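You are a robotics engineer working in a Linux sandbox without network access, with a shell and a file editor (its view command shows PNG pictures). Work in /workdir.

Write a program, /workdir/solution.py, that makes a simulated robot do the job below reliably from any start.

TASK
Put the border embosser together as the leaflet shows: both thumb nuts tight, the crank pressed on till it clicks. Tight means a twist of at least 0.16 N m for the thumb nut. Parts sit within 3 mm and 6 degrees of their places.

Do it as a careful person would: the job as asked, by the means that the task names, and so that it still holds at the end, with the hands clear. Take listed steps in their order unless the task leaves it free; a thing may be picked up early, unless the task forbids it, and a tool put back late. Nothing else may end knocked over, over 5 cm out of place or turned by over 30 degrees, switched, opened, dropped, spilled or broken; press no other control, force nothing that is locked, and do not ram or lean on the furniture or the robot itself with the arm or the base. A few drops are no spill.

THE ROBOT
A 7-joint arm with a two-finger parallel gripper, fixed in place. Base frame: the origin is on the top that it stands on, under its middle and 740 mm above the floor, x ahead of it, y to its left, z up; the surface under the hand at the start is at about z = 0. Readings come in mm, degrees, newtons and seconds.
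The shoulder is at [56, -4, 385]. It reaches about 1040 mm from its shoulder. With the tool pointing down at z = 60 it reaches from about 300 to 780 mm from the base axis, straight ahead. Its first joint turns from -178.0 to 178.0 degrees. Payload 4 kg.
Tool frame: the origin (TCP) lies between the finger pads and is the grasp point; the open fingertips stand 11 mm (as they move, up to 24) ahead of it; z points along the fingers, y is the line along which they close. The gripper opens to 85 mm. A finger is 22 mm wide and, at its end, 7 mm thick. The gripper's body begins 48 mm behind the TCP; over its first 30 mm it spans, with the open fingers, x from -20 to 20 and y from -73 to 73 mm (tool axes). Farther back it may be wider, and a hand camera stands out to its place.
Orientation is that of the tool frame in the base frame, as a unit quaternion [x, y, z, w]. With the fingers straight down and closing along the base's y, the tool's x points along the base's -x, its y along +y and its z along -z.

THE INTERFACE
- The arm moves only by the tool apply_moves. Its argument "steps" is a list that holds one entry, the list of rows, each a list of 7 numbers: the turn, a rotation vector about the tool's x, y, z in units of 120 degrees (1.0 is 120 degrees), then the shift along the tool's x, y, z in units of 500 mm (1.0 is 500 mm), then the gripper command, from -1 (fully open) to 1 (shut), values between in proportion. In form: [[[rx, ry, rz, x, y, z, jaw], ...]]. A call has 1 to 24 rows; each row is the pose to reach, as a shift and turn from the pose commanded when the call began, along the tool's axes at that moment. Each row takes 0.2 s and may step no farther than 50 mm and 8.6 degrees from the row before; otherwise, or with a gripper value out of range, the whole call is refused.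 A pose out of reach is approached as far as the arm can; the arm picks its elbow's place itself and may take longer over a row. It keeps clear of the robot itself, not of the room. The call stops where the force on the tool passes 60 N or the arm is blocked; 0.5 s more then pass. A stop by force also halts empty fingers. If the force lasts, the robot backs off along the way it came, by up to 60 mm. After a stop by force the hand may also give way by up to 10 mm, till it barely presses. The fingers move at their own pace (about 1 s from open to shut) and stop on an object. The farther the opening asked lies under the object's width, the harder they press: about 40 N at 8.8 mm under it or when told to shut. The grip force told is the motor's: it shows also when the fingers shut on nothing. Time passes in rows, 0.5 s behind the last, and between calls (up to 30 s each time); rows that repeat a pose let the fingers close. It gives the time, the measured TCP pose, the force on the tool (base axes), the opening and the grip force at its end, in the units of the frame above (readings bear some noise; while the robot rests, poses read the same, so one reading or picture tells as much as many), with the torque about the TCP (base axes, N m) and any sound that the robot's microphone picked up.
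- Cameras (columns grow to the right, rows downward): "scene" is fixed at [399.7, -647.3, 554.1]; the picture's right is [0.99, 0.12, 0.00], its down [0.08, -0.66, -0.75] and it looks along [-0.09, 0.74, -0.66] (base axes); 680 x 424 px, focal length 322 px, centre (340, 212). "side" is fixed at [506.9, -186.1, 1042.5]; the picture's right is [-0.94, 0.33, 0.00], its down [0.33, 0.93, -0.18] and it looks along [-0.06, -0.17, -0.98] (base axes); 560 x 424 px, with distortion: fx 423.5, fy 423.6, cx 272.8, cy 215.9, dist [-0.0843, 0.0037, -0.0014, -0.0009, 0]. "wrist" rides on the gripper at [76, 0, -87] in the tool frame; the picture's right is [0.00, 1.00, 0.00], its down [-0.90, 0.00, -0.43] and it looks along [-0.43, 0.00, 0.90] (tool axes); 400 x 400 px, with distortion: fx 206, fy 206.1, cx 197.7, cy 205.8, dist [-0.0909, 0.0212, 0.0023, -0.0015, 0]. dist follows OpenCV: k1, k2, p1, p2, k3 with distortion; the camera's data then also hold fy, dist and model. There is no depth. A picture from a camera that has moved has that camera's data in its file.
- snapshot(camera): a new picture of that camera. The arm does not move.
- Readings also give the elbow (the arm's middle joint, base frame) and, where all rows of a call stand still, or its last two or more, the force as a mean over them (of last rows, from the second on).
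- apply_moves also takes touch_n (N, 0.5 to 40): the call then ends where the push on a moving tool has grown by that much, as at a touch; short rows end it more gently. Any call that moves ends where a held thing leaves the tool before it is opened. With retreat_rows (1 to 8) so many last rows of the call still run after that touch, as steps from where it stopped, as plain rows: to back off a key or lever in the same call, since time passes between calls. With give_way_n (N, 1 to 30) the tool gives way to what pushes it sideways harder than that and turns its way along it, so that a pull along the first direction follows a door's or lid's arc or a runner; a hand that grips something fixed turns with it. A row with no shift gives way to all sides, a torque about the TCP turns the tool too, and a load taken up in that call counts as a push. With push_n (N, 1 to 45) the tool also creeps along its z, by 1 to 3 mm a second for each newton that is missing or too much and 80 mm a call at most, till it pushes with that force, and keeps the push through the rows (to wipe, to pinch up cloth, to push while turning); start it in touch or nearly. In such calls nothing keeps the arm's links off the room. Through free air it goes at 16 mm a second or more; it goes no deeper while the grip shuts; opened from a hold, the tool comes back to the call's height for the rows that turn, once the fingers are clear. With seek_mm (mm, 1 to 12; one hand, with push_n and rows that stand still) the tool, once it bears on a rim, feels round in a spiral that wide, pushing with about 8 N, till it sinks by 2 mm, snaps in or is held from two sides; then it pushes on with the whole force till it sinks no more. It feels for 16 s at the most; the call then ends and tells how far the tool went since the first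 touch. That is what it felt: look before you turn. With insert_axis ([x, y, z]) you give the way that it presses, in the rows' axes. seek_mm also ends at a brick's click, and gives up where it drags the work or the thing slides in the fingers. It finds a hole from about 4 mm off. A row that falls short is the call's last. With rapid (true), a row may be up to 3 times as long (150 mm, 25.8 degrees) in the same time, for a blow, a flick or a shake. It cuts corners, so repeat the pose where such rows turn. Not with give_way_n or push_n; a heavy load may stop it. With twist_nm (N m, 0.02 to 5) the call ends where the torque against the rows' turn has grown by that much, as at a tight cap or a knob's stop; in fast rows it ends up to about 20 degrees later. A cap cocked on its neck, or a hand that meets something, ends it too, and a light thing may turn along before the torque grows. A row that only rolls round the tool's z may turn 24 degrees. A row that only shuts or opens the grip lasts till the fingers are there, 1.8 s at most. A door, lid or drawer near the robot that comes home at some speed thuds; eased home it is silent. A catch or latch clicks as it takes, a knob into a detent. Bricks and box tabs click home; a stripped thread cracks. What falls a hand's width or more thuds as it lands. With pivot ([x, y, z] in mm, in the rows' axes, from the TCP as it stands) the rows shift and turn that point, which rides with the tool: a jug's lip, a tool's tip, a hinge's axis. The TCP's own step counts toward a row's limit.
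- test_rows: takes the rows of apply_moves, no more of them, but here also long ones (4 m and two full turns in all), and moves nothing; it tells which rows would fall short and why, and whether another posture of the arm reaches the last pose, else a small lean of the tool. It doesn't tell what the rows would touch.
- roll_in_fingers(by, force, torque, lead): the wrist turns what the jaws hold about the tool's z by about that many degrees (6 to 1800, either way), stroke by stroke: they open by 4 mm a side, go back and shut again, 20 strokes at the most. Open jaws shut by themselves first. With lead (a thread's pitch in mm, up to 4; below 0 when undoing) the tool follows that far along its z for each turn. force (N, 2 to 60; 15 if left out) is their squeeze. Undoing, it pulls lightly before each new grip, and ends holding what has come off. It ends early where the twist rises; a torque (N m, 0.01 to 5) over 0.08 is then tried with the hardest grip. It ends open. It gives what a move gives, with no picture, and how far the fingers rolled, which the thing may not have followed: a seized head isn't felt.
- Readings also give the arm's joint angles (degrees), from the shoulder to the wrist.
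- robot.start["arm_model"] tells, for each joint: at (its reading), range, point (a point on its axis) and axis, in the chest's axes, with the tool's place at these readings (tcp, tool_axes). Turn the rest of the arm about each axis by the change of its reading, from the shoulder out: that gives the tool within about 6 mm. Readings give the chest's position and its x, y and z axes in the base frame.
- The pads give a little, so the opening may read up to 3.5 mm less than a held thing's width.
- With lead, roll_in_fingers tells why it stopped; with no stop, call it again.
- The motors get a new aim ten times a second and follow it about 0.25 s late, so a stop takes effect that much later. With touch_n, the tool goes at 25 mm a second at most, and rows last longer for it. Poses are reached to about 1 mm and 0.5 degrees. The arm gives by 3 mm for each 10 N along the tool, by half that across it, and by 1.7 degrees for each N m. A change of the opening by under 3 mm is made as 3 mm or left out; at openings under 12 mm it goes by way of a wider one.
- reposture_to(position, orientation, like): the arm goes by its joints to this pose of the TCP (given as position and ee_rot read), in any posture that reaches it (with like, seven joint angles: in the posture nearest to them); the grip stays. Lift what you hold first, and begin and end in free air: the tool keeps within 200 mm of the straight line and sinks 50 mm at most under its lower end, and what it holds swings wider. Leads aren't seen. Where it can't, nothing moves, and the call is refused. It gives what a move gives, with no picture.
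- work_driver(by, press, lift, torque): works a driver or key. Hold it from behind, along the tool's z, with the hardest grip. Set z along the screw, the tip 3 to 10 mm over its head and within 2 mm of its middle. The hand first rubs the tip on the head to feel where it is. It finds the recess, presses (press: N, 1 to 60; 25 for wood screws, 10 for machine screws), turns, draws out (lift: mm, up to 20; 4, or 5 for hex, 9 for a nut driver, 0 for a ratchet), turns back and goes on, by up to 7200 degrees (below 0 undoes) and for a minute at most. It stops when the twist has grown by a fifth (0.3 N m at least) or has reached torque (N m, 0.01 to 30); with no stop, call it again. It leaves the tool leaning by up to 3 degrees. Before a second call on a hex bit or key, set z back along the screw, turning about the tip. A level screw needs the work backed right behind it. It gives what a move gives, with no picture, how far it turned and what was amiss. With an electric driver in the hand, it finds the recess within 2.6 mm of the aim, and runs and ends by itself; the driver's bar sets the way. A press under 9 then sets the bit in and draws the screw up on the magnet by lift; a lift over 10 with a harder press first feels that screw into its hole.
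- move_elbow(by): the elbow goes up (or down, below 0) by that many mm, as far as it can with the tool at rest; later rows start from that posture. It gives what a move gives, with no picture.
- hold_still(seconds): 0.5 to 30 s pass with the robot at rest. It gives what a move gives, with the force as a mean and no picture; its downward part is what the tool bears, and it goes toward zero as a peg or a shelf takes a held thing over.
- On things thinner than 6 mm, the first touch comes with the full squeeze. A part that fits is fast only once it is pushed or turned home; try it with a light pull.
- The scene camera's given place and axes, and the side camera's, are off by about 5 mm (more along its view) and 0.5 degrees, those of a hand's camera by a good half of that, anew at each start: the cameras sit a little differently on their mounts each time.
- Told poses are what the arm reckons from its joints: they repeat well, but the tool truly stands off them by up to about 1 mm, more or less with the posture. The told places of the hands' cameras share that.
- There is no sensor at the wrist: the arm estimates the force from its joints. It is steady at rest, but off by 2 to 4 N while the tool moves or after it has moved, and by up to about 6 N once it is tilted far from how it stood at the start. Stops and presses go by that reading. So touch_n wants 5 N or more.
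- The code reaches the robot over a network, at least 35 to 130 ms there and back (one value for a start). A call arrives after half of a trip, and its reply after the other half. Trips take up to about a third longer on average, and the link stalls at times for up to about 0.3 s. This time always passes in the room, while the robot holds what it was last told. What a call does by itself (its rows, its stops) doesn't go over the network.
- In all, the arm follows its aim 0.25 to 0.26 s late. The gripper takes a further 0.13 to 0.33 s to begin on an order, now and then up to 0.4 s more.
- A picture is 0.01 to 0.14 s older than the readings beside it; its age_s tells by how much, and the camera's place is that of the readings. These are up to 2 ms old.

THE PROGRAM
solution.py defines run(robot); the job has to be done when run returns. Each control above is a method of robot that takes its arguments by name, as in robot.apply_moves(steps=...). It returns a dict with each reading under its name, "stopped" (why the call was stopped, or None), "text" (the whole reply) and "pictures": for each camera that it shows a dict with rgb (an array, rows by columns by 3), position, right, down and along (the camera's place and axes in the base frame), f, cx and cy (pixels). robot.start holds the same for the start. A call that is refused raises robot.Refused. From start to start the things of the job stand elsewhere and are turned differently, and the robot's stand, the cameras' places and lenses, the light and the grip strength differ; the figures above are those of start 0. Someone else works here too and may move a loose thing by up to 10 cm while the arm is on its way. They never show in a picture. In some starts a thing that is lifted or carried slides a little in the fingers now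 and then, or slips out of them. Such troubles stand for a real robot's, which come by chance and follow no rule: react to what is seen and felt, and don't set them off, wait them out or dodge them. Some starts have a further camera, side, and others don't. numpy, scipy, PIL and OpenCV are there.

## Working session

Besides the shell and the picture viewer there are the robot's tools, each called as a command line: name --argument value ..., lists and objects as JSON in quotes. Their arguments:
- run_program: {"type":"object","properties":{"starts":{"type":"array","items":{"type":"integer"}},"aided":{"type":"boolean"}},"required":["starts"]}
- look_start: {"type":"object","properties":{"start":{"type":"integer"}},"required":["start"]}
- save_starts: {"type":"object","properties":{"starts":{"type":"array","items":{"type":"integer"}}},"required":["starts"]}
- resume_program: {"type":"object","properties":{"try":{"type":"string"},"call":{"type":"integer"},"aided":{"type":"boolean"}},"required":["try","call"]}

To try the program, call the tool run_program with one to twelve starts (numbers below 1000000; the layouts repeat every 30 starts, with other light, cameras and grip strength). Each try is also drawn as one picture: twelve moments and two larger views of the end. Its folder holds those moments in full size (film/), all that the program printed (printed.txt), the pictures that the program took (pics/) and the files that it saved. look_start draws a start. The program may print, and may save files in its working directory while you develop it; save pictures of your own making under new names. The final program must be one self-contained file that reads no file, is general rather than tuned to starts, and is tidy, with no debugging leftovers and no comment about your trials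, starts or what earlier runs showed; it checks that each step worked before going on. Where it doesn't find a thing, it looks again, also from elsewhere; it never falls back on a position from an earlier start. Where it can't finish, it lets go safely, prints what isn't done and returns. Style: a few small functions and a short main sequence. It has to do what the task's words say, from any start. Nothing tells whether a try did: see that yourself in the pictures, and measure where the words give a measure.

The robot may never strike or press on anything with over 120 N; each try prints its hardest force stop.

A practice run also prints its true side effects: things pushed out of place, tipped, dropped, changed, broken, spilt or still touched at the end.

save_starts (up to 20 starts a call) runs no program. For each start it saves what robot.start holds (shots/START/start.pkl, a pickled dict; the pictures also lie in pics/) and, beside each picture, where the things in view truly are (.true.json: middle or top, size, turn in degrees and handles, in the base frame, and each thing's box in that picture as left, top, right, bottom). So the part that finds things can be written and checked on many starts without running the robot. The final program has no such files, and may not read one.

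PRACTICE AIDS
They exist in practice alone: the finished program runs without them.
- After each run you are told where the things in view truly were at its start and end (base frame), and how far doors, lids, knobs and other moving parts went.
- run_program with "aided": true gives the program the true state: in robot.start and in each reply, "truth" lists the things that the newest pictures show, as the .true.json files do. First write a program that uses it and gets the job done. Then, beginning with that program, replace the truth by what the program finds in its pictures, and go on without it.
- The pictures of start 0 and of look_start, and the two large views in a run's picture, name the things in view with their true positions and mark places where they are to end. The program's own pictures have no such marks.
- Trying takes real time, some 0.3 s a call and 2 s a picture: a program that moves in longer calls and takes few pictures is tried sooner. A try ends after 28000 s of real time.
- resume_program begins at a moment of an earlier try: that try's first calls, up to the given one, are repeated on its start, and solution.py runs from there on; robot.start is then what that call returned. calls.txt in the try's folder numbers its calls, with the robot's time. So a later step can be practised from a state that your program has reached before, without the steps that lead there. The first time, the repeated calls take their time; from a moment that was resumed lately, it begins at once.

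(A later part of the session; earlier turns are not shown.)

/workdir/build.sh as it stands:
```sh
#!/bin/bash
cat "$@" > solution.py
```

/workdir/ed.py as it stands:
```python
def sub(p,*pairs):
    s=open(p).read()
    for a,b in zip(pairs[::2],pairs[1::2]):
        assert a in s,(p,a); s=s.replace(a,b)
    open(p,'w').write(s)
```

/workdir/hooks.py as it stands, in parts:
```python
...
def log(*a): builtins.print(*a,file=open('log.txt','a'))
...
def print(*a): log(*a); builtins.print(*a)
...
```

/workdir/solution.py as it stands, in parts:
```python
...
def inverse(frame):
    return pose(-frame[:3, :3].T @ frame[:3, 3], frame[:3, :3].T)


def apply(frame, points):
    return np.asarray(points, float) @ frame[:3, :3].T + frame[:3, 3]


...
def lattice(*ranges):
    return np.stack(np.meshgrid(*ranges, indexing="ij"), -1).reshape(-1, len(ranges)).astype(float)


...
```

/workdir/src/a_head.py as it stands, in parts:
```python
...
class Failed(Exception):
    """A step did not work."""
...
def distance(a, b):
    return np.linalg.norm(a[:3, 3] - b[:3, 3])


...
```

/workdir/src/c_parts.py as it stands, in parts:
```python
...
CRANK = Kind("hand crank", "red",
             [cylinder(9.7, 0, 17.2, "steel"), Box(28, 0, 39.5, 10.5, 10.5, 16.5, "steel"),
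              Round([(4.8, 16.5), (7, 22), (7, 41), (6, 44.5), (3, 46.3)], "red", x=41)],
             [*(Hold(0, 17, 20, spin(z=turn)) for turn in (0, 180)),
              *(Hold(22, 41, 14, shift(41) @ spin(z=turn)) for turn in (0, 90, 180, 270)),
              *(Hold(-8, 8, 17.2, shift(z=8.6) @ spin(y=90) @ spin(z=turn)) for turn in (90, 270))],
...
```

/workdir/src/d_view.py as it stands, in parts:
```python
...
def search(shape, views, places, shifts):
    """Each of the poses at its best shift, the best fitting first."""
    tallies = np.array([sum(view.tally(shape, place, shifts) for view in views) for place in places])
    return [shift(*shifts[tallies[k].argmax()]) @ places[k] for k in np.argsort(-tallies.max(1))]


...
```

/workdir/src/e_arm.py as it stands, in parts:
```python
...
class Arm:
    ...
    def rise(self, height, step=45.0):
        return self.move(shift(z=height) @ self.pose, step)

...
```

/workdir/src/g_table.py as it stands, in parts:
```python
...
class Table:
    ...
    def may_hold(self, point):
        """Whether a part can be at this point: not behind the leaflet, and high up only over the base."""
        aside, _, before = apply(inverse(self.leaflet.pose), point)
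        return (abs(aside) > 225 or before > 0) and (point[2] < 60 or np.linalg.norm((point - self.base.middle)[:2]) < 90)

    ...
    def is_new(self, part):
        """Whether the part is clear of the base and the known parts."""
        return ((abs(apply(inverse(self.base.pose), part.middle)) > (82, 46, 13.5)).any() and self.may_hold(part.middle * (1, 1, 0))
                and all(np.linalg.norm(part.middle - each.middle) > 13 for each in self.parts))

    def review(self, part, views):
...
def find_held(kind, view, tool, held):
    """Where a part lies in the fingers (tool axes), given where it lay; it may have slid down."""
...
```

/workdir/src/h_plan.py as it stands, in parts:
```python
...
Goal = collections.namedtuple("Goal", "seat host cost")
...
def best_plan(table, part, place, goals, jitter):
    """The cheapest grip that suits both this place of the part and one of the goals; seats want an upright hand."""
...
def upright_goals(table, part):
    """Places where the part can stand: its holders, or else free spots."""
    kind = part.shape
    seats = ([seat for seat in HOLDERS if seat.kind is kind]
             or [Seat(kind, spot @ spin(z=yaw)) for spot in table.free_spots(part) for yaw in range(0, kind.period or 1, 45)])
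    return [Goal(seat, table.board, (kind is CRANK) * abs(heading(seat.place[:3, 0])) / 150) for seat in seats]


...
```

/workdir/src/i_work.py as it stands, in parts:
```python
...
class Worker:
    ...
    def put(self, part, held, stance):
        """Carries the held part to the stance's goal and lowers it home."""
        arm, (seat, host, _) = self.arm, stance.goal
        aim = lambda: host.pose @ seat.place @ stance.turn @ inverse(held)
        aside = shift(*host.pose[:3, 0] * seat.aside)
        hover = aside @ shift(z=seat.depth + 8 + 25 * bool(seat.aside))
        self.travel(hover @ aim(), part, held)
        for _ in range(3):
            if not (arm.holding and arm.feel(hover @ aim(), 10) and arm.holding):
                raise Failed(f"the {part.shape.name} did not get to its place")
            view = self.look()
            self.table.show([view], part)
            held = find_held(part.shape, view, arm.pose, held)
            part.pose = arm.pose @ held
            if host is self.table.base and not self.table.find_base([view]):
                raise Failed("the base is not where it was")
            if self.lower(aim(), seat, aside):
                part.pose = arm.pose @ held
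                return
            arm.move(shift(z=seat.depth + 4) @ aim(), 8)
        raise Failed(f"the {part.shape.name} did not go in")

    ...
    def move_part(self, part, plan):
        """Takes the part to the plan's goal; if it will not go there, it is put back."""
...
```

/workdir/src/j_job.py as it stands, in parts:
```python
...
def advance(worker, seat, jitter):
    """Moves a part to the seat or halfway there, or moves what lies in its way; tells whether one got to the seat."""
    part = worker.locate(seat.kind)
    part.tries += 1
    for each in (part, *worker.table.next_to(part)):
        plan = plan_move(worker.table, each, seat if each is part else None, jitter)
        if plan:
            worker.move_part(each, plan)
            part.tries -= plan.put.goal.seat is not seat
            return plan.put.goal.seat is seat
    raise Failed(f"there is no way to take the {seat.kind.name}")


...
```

```bash
cd /workdir && cat src/f_room.py src/h_plan.py; cat hooks.py; cat dev.py
```

```text
# ---------------------------------------------------------------- room to move

@functools.cache
def hand_points(opening):
    """Points all over the hand, in tool axes."""
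    boxes = [Box(*(low + high)[:2] / 2, *(high - low)[:2], low[2], high[2]) for low, high in hand_boxes(opening)]
    return np.vstack([surface(box, gap) for box, gap in zip(boxes, (3, 5, 8, 8) * 2 + (10,) * 6)])


class Relief:
    """The height of the things round a point, each grown sideways by a margin."""

    def __init__(self, things, centre, margin, cell=1.0, count=800):
        self.corner, self.cell, self.count = np.asarray(centre)[:2] - cell * count / 2, cell, count
        heights = np.zeros(count * count, np.float32)
        for each in things:
            if np.linalg.norm((each.middle - centre)[:2]) < each.shape.radius + cell * count / 2:
                points = apply(each.pose, each.shape.skin)
                np.maximum.at(heights, self.cells(points[:, 0], points[:, 1]), points[:, 2].astype(np.float32))
        heights = heights.reshape(count, count)
        heights[[0, -1]] = heights[:, [0, -1]] = 0
        self.heights = cv2.dilate(heights, disc(margin / cell))

    def cells(self, x, y):
        row, column = (np.clip((value - low) / self.cell, 0, self.count - 1).astype(int)
                       for value, low in zip((x, y), self.corner))
        return row * self.count + column

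    def under(self, points):
        return self.heights.take(self.cells(points[..., 0], points[..., 1]))

    def levels(self):
        """The heights of the flats on which a thing could lie."""
        levels, counts = np.unique(np.round(self.heights[4:-4, 4:-4] * 2) / 2, return_counts=True)
        return levels[counts > 50].tolist()

    def clearance(self, points):
        """The least height of the points above the relief; they run along the last axis but one."""
        return (points[..., 2] - self.under(points)).min(-1)


def about_shoulder(angle):
    return shift(*SHOULDER) @ spin(z=angle) @ shift(*-SHOULDER)


def way_over(relief, start, goal, load, lowest):
    """Poses that swing round the shoulder from above the start to above the goal.

    They keep the load's points clear of the relief and no lower than lowest, and rise and sink only once.
    """
    first, last = bearing(start), bearing(goal)
    ends = about_shoulder(-first) @ start, about_shoulder(-last) @ goal
    count = int(max(len(between(*ends, 20, 6)), abs(last - first) / 2, 2))
    way = [about_shoulder(first + share * (last - first)) @ part_way(*ends, share) for share in np.linspace(0, 1, count + 1)]
    points = np.array([apply(each, load) for each in way])
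    lifts = np.maximum(12 - relief.clearance(points), lowest - points[..., 2].min(1))
    needs = np.array([each[2, 3] for each in way]) + lifts
    ramp = needs - lifts
    needs = np.maximum(maximum_filter1d(needs, 5), ramp)
    heights = np.minimum(np.maximum.accumulate(needs), np.maximum.accumulate(needs[::-1])[::-1])
    return [shift(z=height - each[2, 3]) @ each for each, height in zip(way, heights)]


# ---------------------------------------------------------------- how to take a part

Goal = collections.namedtuple("Goal", "seat host cost")
Stance = collections.namedtuple("Stance", "cost turn gap goal")
Plan = collections.namedtuple("Plan", "cost width grip pick put")
MARGINS = ((4, 7, 0), (2, 4.5, 0.7), (1, 2.5, 2))  # room beside the hand, gap at each pad, cost


@functools.cache
def grips(kind, holds):
    """Ways to hold a part: pitch, width, tool poses in the part's axes that differ by a shift, and their costs."""
    out = []
    for pitch in sorted(range(-175, 176, 7), key=abs):
        for low, high, width, frame in kind.holds[:holds]:
            tool = spin(y=180 + pitch)
            tips = lattice(range(-12, 13, 1 if width < 15 else 2), [0], np.arange(low - 10.5, high + 11, 1 if high - low < 20 else 2))
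            line = (lattice([0], [0], steps(low, high, 0.5)) - tips[:, None]) @ tool[:3, :3]
            on_pad = (abs(line[..., 0]) < 10.5) & (line[..., 2] < -0.3) & (line[..., 2] > -36)
            length = on_pad.mean(1) * (high - low)
            aside, deep = (abs((line * on_pad[..., None]).sum(1))[:, ::2] / np.maximum(on_pad.sum(1), 1)[:, None]).T
            costs = (abs(pitch) / 15 + 3 * (1 - np.minimum(length / min(22, high - low), 1)) + aside / 4 + deep / 100
                     + abs(frame[0, 3]) / 12)
            keep = length > min(6.5, 0.55 * (high - low))
            tools = [frame @ shift(*tip) @ tool @ shift(z=-tip_depth(width)) for tip in tips[keep]]
            out.append((pitch, width, np.array(tools), costs[keep]))
    return out


class Site:
    """A part at a pose among the other things: where it is taken or where it is put."""

    def __init__(self, table, part, place, flips, goal=None):
        kind, others = part.shape, table.things(part)
        self.table, self.place, self.goal = table, place, goal
        self.things, self.reliefs = [*others, Thing(kind, place)], {}
        self.wide = Relief(others, place[:3, 3], 64, 8, 150)
        level = 0 if kind.period or tilt_of(place) < 3 else heading(place[2, :2])
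        self.turns = [spin(z=level + yaw) @ flip for yaw in range(0, 360, kind.period or 15) for flip in flips]

    def relief(self, margin):
        if margin not in self.reliefs:
            self.reliefs[margin] = Relief(self.things, self.place[:3, 3], margin)
        return self.reliefs[margin]

    def stances(self, width, tools):
        """For each of the grips, the cheapest way to stand the hand there."""
        best = [Stance(np.inf, None, None, None)] * len(tools)
        for cost, turn in sorted(self.within_reach(tools[len(tools) // 2]), key=lambda each: each[0]):
            placed = self.place @ turn @ tools
            for margin, gap, extra in MARGINS:
                open_to = [k for k, each in enumerate(best) if each.cost > cost + extra]
                hand = hand_points(width + 2 * gap) + (0, 0, tip_depth(width) - tip_depth(width + 2 * gap))
                for some in (hand[::29], hand):
                    points = some @ placed[0, :3, :3].T + placed[open_to, None, :3, 3]
                    open_to = list(itertools.compress(open_to, self.relief(margin).clearance(points) > 1.2))
                for k in open_to:
                    best[k] = Stance(cost + extra, turn, gap, self.goal)
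        return best

    def within_reach(self, grip):
        for turn in self.turns:
            tool = self.place @ turn @ grip
            lean, aside = 180 - tilt_of(tool), unit(np.cross(UP, tool[:3, 3] - SHOULDER)) @ tool[:3, 2]
            if (lean < 64 and abs(tool[2, 1]) < 0.5 and all(reachable(shift(z=lift) @ tool) for lift in (0, 50, 110))
                    and not self.table.near_wall(elbow_for(tool))
                    and self.wide.clearance(np.linspace(apply(tool, (0, 0, -370)), elbow_for(tool), 9)) > 55):
                yield (lean / 45) ** 3 + 3 * abs(tool[2, 1]) + 4 * aside ** 2 + (roll_of(tool) / 130) ** 2, turn


def best_plan(table, part, place, goals, jitter):
    """The cheapest grip that suits both this place of the part and one of the goals; seats want an upright hand."""
    kind, here = part.shape, Site(table, part, place, part.shape.flips)
    targets = [Site(table, part, goal.host.pose @ goal.seat.place, [np.eye(4)], goal) for goal in goals]
    exact = any(goal.host is table.base for goal in goals)
    best = Plan(np.inf, *[None] * 4)
    for pitch, width, tools, costs in grips(kind, 2 if exact and kind is CRANK else None):
        if exact and abs(pitch) > 22 or abs(pitch) / 15 > best.cost:
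            break
        picks = here.stances(width, tools)
        usable = [k for k, pick in enumerate(picks) if costs[k] + pick.cost < best.cost]
        for target in targets if usable else ():
            luck = jitter() + target.goal.cost
            for k, put in zip(usable, target.stances(width, tools[usable])):
                cost = costs[k] + picks[k].cost + put.cost + luck
                if cost < best.cost:
                    best = Plan(cost, width, tools[k], picks[k], put)
    return best if best.grip is not None else None


def upright_goals(table, part):
    """Places where the part can stand: its holders, or else free spots."""
    kind = part.shape
    seats = ([seat for seat in HOLDERS if seat.kind is kind]
             or [Seat(kind, spot @ spin(z=yaw)) for spot in table.free_spots(part) for yaw in range(0, kind.period or 1, 45)])
    return [Goal(seat, table.board, (kind is CRANK) * abs(heading(seat.place[:3, 0])) / 150) for seat in seats]


def lying_goals(table, part, tilt):
    """Places to lay the part down at this tilt; each costs as much as standing it up from there."""
    kind, upright, goals = part.shape, upright_goals(table, part), []
    roll = 0 if not kind.period else heading(-part.pose[2, :2] * (1, -1)) if 45 < tilt_of(part.pose) < 135 else 90
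    for spot, yaw in itertools.product(table.free_spots(part)[:2], (0, 180, 70, -70)):
        rest = kind.resting(spin(z=yaw) @ spin(y=tilt) @ spin(z=roll))
        place = spot @ shift(*-apply(rest, kind.middle)[:2]) @ rest
        onward = tilt < 135 and best_plan(table, part, table.board.pose @ place, upright, lambda: 0)
        goals.append(Goal(Seat(kind, shift(z=1.5) @ place), table.board, onward.cost / 2 if onward else 10))
    return goals


def plan_move(table, part, seat, jitter):
    """How to take a part and where to put it: in its seat if one grip will do, else halfway there."""
    def towards(goals):
        return best_plan(table, part, part.pose, goals, jitter) if goals else None
    plan = seat and towards([Goal(seat, table.base, 0)]) or towards(upright_goals(table, part))
    for tilt in (100, 180) if tilt_of(part.pose) > 135 else (90,):
        plan = plan or towards(lying_goals(table, part, tilt))
    return plan


def vantages(table, point, spots_, start):
    """Sets of tool poses that have the point at these places in tool axes; the plainest view comes first."""
    relief, load = Relief(table.things(), point, 15, 4, 250), hand_points(OPEN)
    across = np.cross(unit((point - SHOULDER) * (1, 1, 0)), UP)
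    marks = point + grid(8, 8)
    options = collections.defaultdict(list)
    for lean, roll in itertools.product((0, 15, -15, 30, 45), range(-120, 121, 30)):
        turn = spin(*across * lean) @ shift(*-point) @ downward(point, roll)
        tools = [shift(*point) @ turn @ shift(*-np.array(spot)) for spot in spots_]
        lifts = [max(0, 12 - relief.clearance(apply(tool, load)), CRUISE - apply(tool, load)[:, 2].min()) for tool in tools]
        tools = [shift(z=lift) @ tool for lift, tool in zip(lifts, tools)]
        if all(map(reachable, tools)):
            hidden = np.mean([np.any([each.hides(marks, apply(tool, EYE)) for each in table.things()
                                      if np.linalg.norm(each.middle - point) > 12], axis=0) for tool in tools])
            cost = abs(lean) / 15 + max(lifts) / 30 + 6 * hidden + abs(roll - roll_of(start)) / 120 + abs(roll) / 200
            options[lean].append((cost, roll, lean, tools))
    return [option[-1] for option in sorted(map(min, options.values()))]




# ================= development hooks
import builtins,pickle,time,traceback,os
np.set_printoptions(precision=1,suppress=True,linewidth=220)
def log(*a): builtins.print(*a,file=open('log.txt','a'))
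class G: calls=0; truth=[]; w=None; t=0; pics=0; last=None
NAMES={n:v for n,v in list(globals().items()) if isinstance(v,Shape)}
def nm(shape): return next(n for n,v in NAMES.items() if v is shape)
def side(r):
    w=apply(pose(r['position'],Rotation.from_quat(r['ee_rot']).as_matrix()),WRIST); return (r['elbow']-SHOULDER)@np.cross(UP,unit((w-SHOULDER)*(1,1,0)))
class Spy:
    def __init__(s,r): s.r=r; s.start=r.start; s.Refused=r.Refused
    def __getattr__(s,n):
        def f(**k):
            G.calls+=1
            try: r=getattr(s.r,n)(**k)
            except s.Refused as e: log(f'  #{G.calls} REFUSED',n,e); raise
            G.t=r.get('time_s',G.t)
            if n=='snapshot': G.truth=r.get('truth',[])
            ex={a:b for a,b in r.items() if a not in ('time_s','position','ee_rot','wrist_force','moment','opening','finger_force','joint angles','elbow','chest position','chest axes','text','pictures','truth','stopped','mean force','stops so far') and 'hardest press' not in a and 'joints allow' not in a and 'stopped in' not in a}
            if 'elbow' in r and G.w and G.w.table:
                e=apply(inverse(G.w.table.board.pose),r['elbow'])
                if e[0]>570 and e[2]<680 or e[1]>400 and e[2]<400: log(f'  #{G.calls} ELBOW',e,r['joint angles'])
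            if n=='test_rows':
                if 'every row' not in r['text']: log(f'  #{G.calls} test:',r['text'][:200].replace('\n',' '))
            elif n!='snapshot' and (ex or n=='reposture_to' or r.get('stopped') and 'as much as was asked' not in r['stopped'] and 'torque grew' not in r['stopped']): log(f'  #{G.calls}',n,{a:b for a,b in k.items() if a in('touch_n','push_n','twist_nm')},(r.get('stopped') or '')[:90],ex,'F',r.get('wrist_force'))
            return r
        return f
def tru(part):
    key={'BRASS':'brass','RUBBER':'rubber'}.get(nm(part.shape),nm(part.shape).lower())
    c=[t for t in G.truth if key in t['name']]
    if not c: return ''
    t=min(c,key=lambda t:np.linalg.norm(t['centre']-part.middle)); return f" [err {part.middle-t['centre']} t{t['tilt']}]"
def desc(p): return f"{nm(p.shape)} {apply(inverse(G.w.table.base.pose),p.middle)} t{tilt_of(p.pose):.0f} s{p.share:.2f}"+tru(p)
def state():
    w=G.w; t=w.table; f=lambda x:(nm(x.shape),x.pose,x.share)
    return dict(mount=w.camera.mount,gains=w.camera.gains,jaws=w.arm.jaws,calls=G.calls,table=t and dict(board=f(t.board),blocks=f(t.blocks),base=f(t.base),leaflet=f(t.leaflet),loose=[f(p) for p in t.loose],fitted={k:f(p) for k,p in t.fitted.items()}))
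def restore(d):
    f=lambda x:Thing(NAMES[x[0]],x[1],x[2]); d=d['table']; t=Table(d['board'][1])
    t.board,t.blocks,t.base,t.leaflet=(f(d[k]) for k in('board','blocks','base','leaflet')); t.loose=[f(x) for x in d['loose']]; t.fitted={k:f(x) for k,x in d['fitted'].items()}; return t
def hook(owner,name,after=None,before=None):
    old=owner[name] if isinstance(owner,dict) else getattr(owner,name)
    def new(*a,**k):
        if before: before(*a,**k)
        try: r=old(*a,**k)
        except Failed as e:
            if not getattr(e,'seen',0): log(f'  #{G.calls} FAILED in {name}: {e}; pos',G.w.arm.pose[:3,3],'op',G.w.arm.opening); e.seen=1
            raise
        if after: after(r,*a,**k)
        return r
    if isinstance(owner,dict): owner[name]=new
    else: setattr(owner,name,new)
def saw(v,w):
    v.n=G.calls; pickle.dump(dict(pic={**v.picture,'rgb':cv2.imencode('.png',v.picture['rgb'])[1]},pose=w.arm.pose,opening=w.arm.opening,truth=G.truth,state=state()),open(f'v{G.calls:04d}.pk','wb'))
def mark(tag):
    def f(w,n=''): pickle.dump(state(),open(f's{G.calls:04d}.pk','wb')); log(f'#{G.calls} t{G.t:.0f} cpu{time.process_time():.0f} == {tag} {n}')
    return f
def planned(pl,table,part,seat,j):
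    if not pl: return log("  NO PLAN",desc(part))
    g=pl.put.goal; log(f"  plan {'seat' if g.host is table.base else 'stage %s t%.0f'%(g.seat.place[:3,3],tilt_of(g.seat.place))} cost {pl.cost:.1f} w{pl.width} tip {apply(pl.grip,(0,0,tip_depth(pl.width)))} lean {180-tilt_of(part.pose@pl.pick.turn@pl.grip):.0f}/{180-tilt_of(g.seat.place@pl.put.turn@pl.grip):.0f} gaps {pl.pick.gap}/{pl.put.gap}")
gl=globals()
hook(Worker,'look',saw)
for n in ('travel','put','move_part','locate','find_table','check_base'): hook(Worker,n)
hook(gl,'advance')
hook(Worker,'learn_camera',lambda r,w:log('  base',w.table.base.pose[:3,3],'%.1f'%heading(w.table.base.pose[:3,0]),'mount',w.camera.mount[:3,3],turn_of(w.camera.mount),'gains',w.camera.gains.round(2).tolist()))
hook(Worker,'take_stock',lambda r,w:log('  stock:',*[desc(p).split(' [err')[0]+';' for p in w.table.loose],'MISSING',[k.name for k in STOCK if w.table.missing(k)],'leaflet',(inverse(w.table.board.pose)@w.table.leaflet.pose)[:3,3]),mark('stock'))
hook(Table,'review',lambda r,t,p,v:log(f'  #{G.calls} review',desc(p),'' if r else 'REJECTED'))
hook(Table,'is_gone',lambda r,t,p,v:r and log(f'  #{G.calls} GONE',desc(p)))
_rate=rate
def rate(shape,views,place):
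    r=_rate(shape,views,place); G.rated=[*G.rated[-1:],(r,place)]; return r
G.rated=[]
def sat(r,t,p,v):
    s,pl=G.rated[0]; log(f'  #{G.calls} sits',r,apply(pl,p.shape.middle)-p.middle,'s%.2f'%s,'raised %.2f'%G.rated[1][0],tru(p),'base %.2f'%t.base.share)
hook(Table,'sits',sat)
def fb0(t,v): G.b0=t.base.pose
def fb(r,t,v):
    d=inverse(G.b0)@t.base.pose
    if t.base.share<0.36 or distance(d,np.eye(4))>1.5 or abs(heading(d[:3,0]))>1: log(f'  #{G.calls} BASE',r,len(v),'s%.2f'%t.base.share,d[:2,3],'%.1f'%heading(d[:3,0]),[(np.round(apply(inverse(t.base.pose),x['centre'])[:2],1),round(wrap(x['yaw']-heading(t.base.pose[:3,0])),1)) for x in G.truth if x['name']=='embosser base'])
hook(Table,'find_base',fb,fb0)
hook(Worker,'pick',lambda r,w,p,pl:log(f'  #{G.calls} picked off',(r-inverse(pl.grip))[:3,3],'op',w.arm.opening,w.arm.reply['finger_force']))
hook(gl,'find_held',lambda r,k,v,tool,h:log(f'  #{G.calls} held change',(r-h)[:3,3],'%.1f'%turn_of(r@inverse(h))[1],tru(Thing(k,tool@r))))
hook(Worker,'lower',lambda r,w,tool,seat,aside:log(f'  #{G.calls} lower',r,w.arm.pose[:3,3]-tool[:3,3]))
hook(gl,'plan_move',planned)
hook(gl,'fill_seat',None,mark('fill_seat'))
for n in ('tighten','press_crank'): hook(gl,n,None,lambda w,k,n=n:mark(n)(w,k))
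_init=Worker.__init__
def init(s,robot): _init(s,robot); G.w=s
Worker.__init__=init
def print(*a): log(*a); builtins.print(*a)
_run=run
def run(robot):
    try: _run(Spy(robot))
    except Exception: log(traceback.format_exc())
    log(f'#{G.calls} t{G.t:.0f} cpu{time.process_time():.0f} end')
import pickle,glob,os,time,sys
from mont import mont
for _f in sorted(glob.glob('/workdir/src/[a-w]_*.py')): exec(compile(open(_f).read(),_f,'exec'))
np.set_printoptions(precision=2,suppress=True,linewidth=200)
def load(f): return pickle.load(open(f,'rb'))
def mkview(f,cam):
    d=load(f); return View(d['pic'],cam,d['pose'],d['opening'])
def setup(run):
    T=load(run+'/all.tru'); pl=[t for t in T if t['name']=='bridge plate'][0]
    base=pose([*pl['centre'][:2],8],[0,0,pl['yaw']])@shift(y=102)
    d=load(run+'/cal1.pkl'); cam=Camera(d['pic'],d['pose'][:3,3])
    base=calibrate(cam,[mkview(f'{run}/cal{k}.pkl',cam) for k in range(3)],base)
    return T,cam,base
def crop(view,shape,place,size=250,half=None,text='',extra=()):
    _,q,_,_=view.lines(shape,place); c=(q.min(0)+q.max(0))/2; h=half or max(np.ptp(q,axis=0).max()*.7,12); sc=size/2/h
    im=cv2.warpAffine(view.picture['rgb'][...,::-1],np.array([[sc,0,-sc*(c[0]-h)],[0,sc,-sc*(c[1]-h)]]),(size,size),flags=cv2.INTER_CUBIC)
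    for u,ok in zip((q-c+h)*sc,view.at(view.clear,q)): cv2.circle(im,tuple(np.round(u).astype(int)),1,(0,255,0) if ok else (0,0,255),-1)
    for i,l in enumerate(text.split('\n')): cv2.putText(im,l,(2,12+13*i),0,.42,(0,255,255))
    return im
RUNS=sorted(glob.glob('/workdir/runs/00[89]_*'))
SH={'bush':BUSH,'nut':NUT,'brass':BRASS,'rubber':RUBBER,'guide':GUIDE,'sleeve':SLEEVE,'plate':PLATE,'crank':CRANK}
def kind_of(t):
    k=[s for s in SH if s in t['name']]; return k[0] if k else None
def setup2(run):
    f=run+'/setup.pk'
    if os.path.exists(f): return load(f)
    T,cam,base=setup(run); cam2=Camera(*(lambda d:(d['pic'],d['pose'][:3,3]))(load(run+'/cal1.pkl')))
    m0=cam2.mount; V=[mkview(g,cam2) for g in sorted(glob.glob(run+'/cal*.pkl')+glob.glob(run+'/hi*.pkl')+glob.glob(run+'/lo*.pkl'))]
    base=calibrate(cam2,V,base); pickle.dump((T,cam2.mount,base),open(f,'wb')); return T,cam2.mount,base
def rig(run):
    T,m,base=setup2(run); d=load(run+'/cal1.pkl'); cam=Camera(d['pic'],d['pose'][:3,3]); cam.mount=m; return T,cam,base
NAMES={n:v for n,v in list(globals().items()) if isinstance(v,Shape)}
def nm(shape): return next(n for n,v in NAMES.items() if v is shape)
def restore(d):
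    f=lambda x:Thing(NAMES[x[0]],x[1],x[2]); d=d['table']; t=Table(d['board'][1])
    t.board,t.blocks,t.base,t.leaflet=(f(d[k]) for k in('board','blocks','base','leaflet')); t.loose=[f(x) for x in d['loose']]; t.fitted={k:f(x) for k,x in d['fitted'].items()}; return t
def vload(f,cam=None):
    d=load(f); pic={**d['pic'],'rgb':cv2.imdecode(d['pic']['rgb'],1)}
    if cam is None: cam=Camera(pic,d['pose'][:3,3]); cam.mount=d['state']['mount']; cam.gains=d['state']['gains']
    v=View(pic,cam,d['pose'],d['opening']); v.d=d; v.tool=d['pose']; v.n=int(f[-7:-3]); return v
def views_of(run,a=0,b=99999): return [vload(f) for f in sorted(glob.glob(run+'/v*.pk')) if a<=int(f[-7:-3])<=b]
def sheet(V,cols=4,size=400,things=None,out='v/a.png'):
    ims=[]
    for v in V:
        im=cv2.resize(v.picture['rgb'][...,::-1],(size,size),interpolation=cv2.INTER_CUBIC)
        for t in (things or []):
            if apply(inverse(v.pose),t.middle)[2]>20:
                for q in v.lines(t.shape,t.pose)[1]: cv2.circle(im,tuple(np.round((q+.5)*size/400).astype(int)),0,(0,255,0),-1)
        cv2.putText(im,str(v.n),(3,14),0,.5,(0,255,255)); ims.append(im)
    ims+=[ims[0]*0]*(-len(ims)%cols); cv2.imwrite(out,np.vstack([np.hstack(ims[k:k+cols]) for k in range(0,len(ims),cols)]))
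```

```bash
cd /workdir && ls runs | tr '\n' ' ' | cut -c1-3000; echo; python3 - <<'E'
import glob,re
for f in sorted(glob.glob('runs/0[23]*_start*/log.txt')):
    cur=''
    for l in open(f):
        if '== fill_seat' in l: cur=l.split()[-1]
        if 'held change' in l:
            m=re.search(r'held change \[(.*?)\] (\S+)',l); v=[float(x) for x in m.group(1).split()]; t=re.search(r' t([\d.]+)\]',l)
            if cur=='13' and (max(map(abs,v))>3.0 or abs(float(m.group(2)))>4): print(f.split('/')[1],cur,l.strip())
E
```

```text
002_start1 004_start1 005_start1 006_start0 007_start10 007_start17 008_start10 008_start17 009_start11 009_start12 009_start13 009_start15 009_start2 009_start21 009_start6 009_start9 010_start22 010_start23 011_start22 012_start27 012_start52 012_start57 013_start52 014_start52 015_start52 016_start2 016_start27 017_start0 017_start22 018_start0 018_start22 019_start22 020_start22 021_start0 022_start38 022_start41 022_start47 022_start48 023_start41 024_start41 025_start41 026_start62 026_start68 026_start70 026_start71 026_start72 026_start73 026_start74 026_start76 026_start77 026_start79 026_start80 026_start83 027_start0 028_start100 028_start101 028_start102 028_start103 028_start104 028_start105 028_start107 028_start109 028_start111 028_start117 028_start92 028_start98 029_start120 029_start121 029_start123 029_start124 029_start125 029_start126 029_start127 029_start136 029_start138 029_start140 029_start142 029_start143 030_start126 031_start121 031_start127 031_start128 031_start133 031_start137 031_start144 031_start145 031_start146 031_start147 031_start148 031_start149 031_start154 

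028_start100 13 #786 held change [-9.   0.2  8.5] 0.0  [err [  2.1   2.1 -11. ] t15]
028_start100 13 #810 held change [ 0.1  0.3 12.3] -0.0  [err [ 6.8 -8.4  9. ] t38]
031_start128 13 #769 held change [ 0.2  0.1 12.4] -0.0  [err [ 7.3 -8.6  9.2] t34]
```

```bash
cd /workdir && sed -n '/fill_seat 13/,$p' runs/028_start100/log.txt | cut -c1-200; echo; sed -n '/fill_seat 13/,$p' runs/031_start128/log.txt | cut -c1-200; echo; grep -n "FAILED\|plan " runs/031_start149/log.txt | cut -c1-200 | head -60
```

```text
#765 t1481 cpu127 == fill_seat 13
  #773 review CRANK [-131.4 -208.3    4.5] t90 s0.46 [err [-0.5 -0.3 -2.5] t76] 
  plan stage [  -0.5 -150.     0. ] t0 cost 19.1 w14 tip [41.   3.  21.5] lean 41/49 gaps 2.5/2.5
  #780 picked off [-0.1  0.  -0.1] op 14.8 34.5
  #786 held change [-9.   0.2  8.5] 0.0  [err [  2.1   2.1 -11. ] t15]
  #787 lower True [-0.3 -0.3 -3.7]
  #797 review CRANK [  20.5 -159.    23.2] t0 s0.51 [err [ 0.  -0.   0.2] t0] 
  plan seat cost 1.1 w20 tip [0.  0.  1.5] lean 0/0 gaps 7/7
  #804 picked off [ 0.2  0.  -0.6] op 20.0 29.1
  #810 held change [ 0.1  0.3 12.3] -0.0  [err [ 6.8 -8.4  9. ] t38]
  #813 lower True [-0.4 -0.5  2.6]
  #823 sits False [-0.5  0.1 -0. ] s-0.06 raised -0.09  [err [ 8.9 -8.8  5. ] t34] base 0.51
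  #831 review CRANK [ 43.7  -9.  101.3] t31 s0.36 [err [-0.4  0.3  0.3] t34] 
  plan seat cost 3.6 w20 tip [0.  0.  8.5] lean 31/0 gaps 7/7
  #838 picked off [-0.1  0.  -0.3] op 20.0 28.6
  #844 held change [ 0.   0.3 -0.4] -0.0  [err [-0.6  0.1  1. ] t3]
  #845 lower True [ 0.2  0.3 -0.2]
  #855 sits False [-0.3  1.1 -0.1] s0.35 raised 0.39  [err [-0.3 -0.9  0. ] t0] base 0.52
  #863 review CRANK [ 34.1  -1.4 107.6] t0 s0.35 [err [0.  0.5 1.6] t0] 
  plan seat cost 1.1 w20 tip [ 2.   0.  -7.5] lean 7/7 gaps 7/7
  #870 FAILED in pick: the fingers did not close on the hand crank; pos [411.4 229.5 108.9] op 22.0
  #880 sits True [-0.4  1.1  0.1] s0.34 raised 0.36  [err [-0.2 -0.8  0. ] t0] base 0.51
#880 t1630 cpu145 == press_crank 13
  #887 apply_moves {'push_n': 35}  {'heard': 'snap'} F [-4.9, -3.4, 33.8]
  #897 sits True [0.2 0.8 0.4] s0.35 raised 0.33  [err [-0.3 -0.6  0. ] t0] base 0.52
  #901 reposture_to {}  {} F [-0.3, -0.1, -1.5]
#901 t1658 cpu146 end

#691 t1326 cpu191 == fill_seat 13
  #699 review CRANK [-231.1 -140.     8.5] t90 s0.53 [err [ 0.3 -0.6 -0.5] t90] 
  plan stage [ 127.1 -147.2   11.3] t90 cost 13.6 w17.2 tip [ 0.5 -2.   8.6] lean 3/3 gaps 7/7
  #706 picked off [-0.4  0.  -0.5] op 17.9 33.0
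  #712 held change [-0.   0.1 -0.7] 0.3  [err [ 0.1 -0.1  0.1] t90]
  #713 lower True [-0.2 -0.3 -0.8]
  #723 review CRANK [ 100.9 -159.3    8.5] t90 s0.56 [err [ 0.3 -0.2 -0.5] t90] 
  plan stage [  -0.5 -150.     0. ] t0 cost 14.8 w14 tip [41.   4.  23.5] lean 48/42 gaps 7/7
  #733 picked off [-0.3  0.   0.3] op 14.8 28.6
  #743 held change [-0.4  0.4 -0.1] -0.1  [err [ 1.  -0.8 -0.2] t1]
  #744 lower True [-0.2 -0.3 -0.3]
  #756 review CRANK [  16.7 -158.9   23.2] t0 s0.49 [err [0.5 0.4 0.2] t0] 
  plan seat cost 1.5 w20 tip [0.  0.  1.5] lean 0/0 gaps 7/7
  #763 picked off [ 0.1  0.  -0.3] op 20.0 29.1
  #769 held change [ 0.2  0.1 12.4] -0.0  [err [ 7.3 -8.6  9.2] t34]
  #772 lower True [ 0.2 -0.1  3.6]
  #782 sits False [-0.6  0.4 -0.3] s-0.06 raised -0.08  [err [ 8.8 -8.4  6. ] t37] base 0.52
  #790 review CRANK [37.1 -9.  93.7] t0 s0.25 [err [ 6.   0.6 -6.3] t37] 
  plan seat cost 0.8 w20 tip [0.  0.  1.5] lean 0/0 gaps 7/7
  #797 FAILED in pick: the fingers did not close on the hand crank; pos [405.1 232.  104.8] op 22.0
  #807 sits False [ 0.5  0.4 -0.2] s-0.20 raised -0.27  [err [ 19.9 -55.4  90.1] t90] base 0.52
#807 t1482 cpu220 == stock 
  #847 BASE True 10 s0.36 [-0.1  0.2] 0.1 []
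  stock: CRANK [ 54.8 -56.   18.3] t88 s0.45; MISSING [] leaflet [  0.1 179.9  -8.2]
  #855 review CRANK [ 54.3 -55.5  17.3] t89 s0.50 [err [-0.  -0.2  1.3] t90] 
  plan stage [  71.8 -151.8   11.2] t90 cost 14.1 w17.2 tip [-4.5 -4.   8.6] lean 2/1 gaps 4.5/7
  #862 picked off [0.1 0.  0.3] op 17.9 29.7
  #868 held change [0.1 0.4 0.1] 0.1  [err [0.7 0.5 1. ] t91]
  #869 lower True [ 0.1  0.1 -0.7]
  #879 review CRANK [ 103.8 -157.6    8.5] t90 s0.52 [err [-0.7 -0.1 -0.5] t90] 
  plan stage [  -0.5 -150.     0. ] t0 cost 14.9 w14 tip [41.   4.  24.5] lean 48/42 gaps 7/7
  #889 picked off [-0.3  0.  -0.3] op 14.8 31.7
  #899 held change [-0.2  0.1 -0.6] -0.0  [err [ 0.8 -0.2 -0.5] t0]
  #900 lower True [ 0.4  0.6 -0.5]
  #912 review CRANK [  15.3 -159.7   23.2] t0 s0.51 [err [-0.2  0.1  0.2] t0] 
  plan seat cost 1.4 w20 tip [0.  0.  1.5] lean 0/0 gaps 7/7
  #919 picked off [-0.1  0.  -0.7] op 20.0 29.9
  #925 held change [-0.  -0.5 -0.4] -0.0  [err [0.7 0.8 1.1] t0]
  #926 lower True [ 0.4 -0.2  0.4]
  #936 sits True [ 0.1 -0.5 -0.2] s0.39 raised 0.33  [err [-0.4  0.5  0. ] t0] base 0.54
#936 t1660 cpu255 == press_crank 13
  #943 apply_moves {'push_n': 35}  {'heard': 'snap'} F [-5.7, -3.6, 35.9]
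  #953 sits True [ 0.5 -0.1  0.8] s0.40 raised 0.40  [err [-0.3  0.5  0.1] t0] base 0.53
  #957 reposture_to {}  {} F [-0.6, -0.2, 1.8]
#957 t1686 cpu256 end

11:  plan seat cost 0.7 w22 tip [0.  0.  9.5] lean 0/0 gaps 7/7
18:  plan seat cost 0.8 w22 tip [0.  0.  9.5] lean 0/0 gaps 7/7
25:  plan seat cost 0.1 w30 tip [ 0.   0.  27.5] lean 0/0 gaps 7/7
32:  plan seat cost 0.7 w30 tip [ 2.   0.  27.5] lean 0/0 gaps 7/7
39:  plan seat cost 5.3 w20 tip [-0.  -2.  27.5] lean 21/21 gaps 4.5/7
46:  plan seat cost 1.4 w20 tip [-0.  -4.  27.5] lean 0/0 gaps 7/7
53:  plan seat cost 0.1 w18 tip [ 0.   0.  21.5] lean 0/0 gaps 7/7
60:  plan seat cost 0.1 w18 tip [ 0.   0.  21.5] lean 0/0 gaps 7/7
68:  plan seat cost 0.3 w30 tip [ 0.   0.  -0.5] lean 0/0 gaps 7/7
75:  plan seat cost 0.7 w22 tip [0.  0.  9.5] lean 0/0 gaps 7/7
82:  plan stage [-150.  -50.    0.] t0 cost 14.5 w22 tip [-6.   0.  17.5] lean 14/63 gaps 7/4.5
87:  plan seat cost 1.0 w22 tip [0.  0.  9.5] lean 0/0 gaps 7/7
99:  plan seat cost 0.1 w28 tip [0.  0.  3.5] lean 0/0 gaps 7/7
114:  plan seat cost 0.1 w28 tip [0.  0.  3.5] lean 0/0 gaps 7/7
129:  plan stage [   9.  -140.5    0. ] t0 cost 17.2 w14 tip [41.   1.  29.5] lean 27/63 gaps 4.5/7
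133:  #647 FAILED in travel: a place is out of reach; pos [112.8 406.2  49.8] op 15.0
141:  plan stage [   9.  -140.5    0. ] t0 cost 17.3 w14 tip [41.   1.  29.5] lean 27/63 gaps 4.5/7
145:  #733 FAILED in travel: a place is out of reach; pos [112.4 404.1  48.7] op 15.0
149:  plan stage [   9.  -140.5    0. ] t0 cost 17.7 w14 tip [41.   1.  29.5] lean 27/63 gaps 4.5/7
153:  #771 FAILED in travel: a place is out of reach; pos [113.1 403.8  49.9] op 15.0
157:  plan stage [   9.  -140.5    0. ] t0 cost 18.0 w14 tip [41.   1.  29.5] lean 27/63 gaps 4.5/7
161:  #809 FAILED in travel: a place is out of reach; pos [112.  405.8  50.1] op 15.0
167:  plan stage [   9.  -140.5    0. ] t0 cost 16.9 w14 tip [41.   1.  31.5] lean 27/63 gaps 7/7
173:  plan seat cost 3.1 w20 tip [2.  0.  3.5] lean 7/7 gaps 7/7
```

```bash
cd /workdir && cat ed.py && python3 - <<'E'
from ed import sub
sub('src/i_work.py','''            held = find_held(part.shape, view, arm.pose, held)
            part.pose = arm.pose @ held
''','''            before, held = held, find_held(part.shape, view, arm.pose, held)
            if part.shape is CRANK and distance(before, held) > 4:
                arm.rise(30)
                raise Failed("the crank has swung in the fingers")
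            part.pose = arm.pose @ held
''')
sub('src/j_job.py','''            worker.move_part(each, plan)
            part.tries -= plan.put.goal.seat is not seat
            return plan.put.goal.seat is seat
''','''            worker.move_part(each, plan)
            if plan.put.goal.seat is not seat:
                part.tries = 0
            return plan.put.goal.seat is seat
''')
sub('src/h_plan.py','''    """How to take a part and where to put it: in its seat if one grip will do, else halfway there."""
    def towards(goals):
        return best_plan(table, part, part.pose, goals, jitter) if goals else None
    plan = seat and towards([Goal(seat, table.base, 0)]) or towards(upright_goals(table, part))
''','''    """How to take a part and where to put it: in its seat if one grip will do, else upright, else lying elsewhere.

    A part that has twice failed to come upright is laid elsewhere first.
    """
    def towards(goals):
        return best_plan(table, part, part.pose, goals, jitter) if goals else None
    plan = seat and towards([Goal(seat, table.base, 0)])
    if part.tries != 3:
        plan = plan or towards(upright_goals(table, part))
''')
E
grep -n "tries" src/*.py; awk 'length>130{print FILENAME": "FNR": "length}' src/*.py
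```

```text
def sub(p,*pairs):
    s=open(p).read()
    for a,b in zip(pairs[::2],pairs[1::2]):
        assert a in s,(p,a); s=s.replace(a,b)
    open(p,'w').write(s)
src/b_shape.py:149:        self.shape, self.pose, self.share, self.tries = shape, place, share, 0
src/h_plan.py:118:    if part.tries != 3:
src/i_work.py:123:            part = min(parts, key=lambda each: tilt_of(each.pose) / 200 + each.tries / 5 - each.share, default=None)
src/j_job.py:6:    part.tries += 1
src/j_job.py:12:                part.tries = 0
src/g_table.py: 141: 132
src/h_plan.py: 16: 134
```

```bash
cd /workdir && python3 - <<'E'
from ed import sub
sub('src/h_plan.py','''            tips = lattice(range(-12, 13, 1 if width < 15 else 2), [0], np.arange(low - 10.5, high + 11, 1 if high - low < 20 else 2))
''','''            heights = np.arange(low - 10.5, high + 11, 1 if high - low < 20 else 2)
            tips = lattice(range(-12, 13, 1 if width < 15 else 2), [0], heights)
''')
sub('src/g_table.py','''        return ((abs(apply(inverse(self.base.pose), part.middle)) > (82, 46, 13.5)).any() and self.may_hold(part.middle * (1, 1, 0))
''','''        return ((abs(apply(inverse(self.base.pose), part.middle)) > (82, 46, 13.5)).any()
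                and self.may_hold(part.middle * (1, 1, 0))
''')
E
./build.sh src/[a-w]_*.py hooks.py && python3 -m pyflakes solution.py 2>/dev/null | head; python3 -c "import solution" && cp -r src old/src_032
```

```text
(no output)
```

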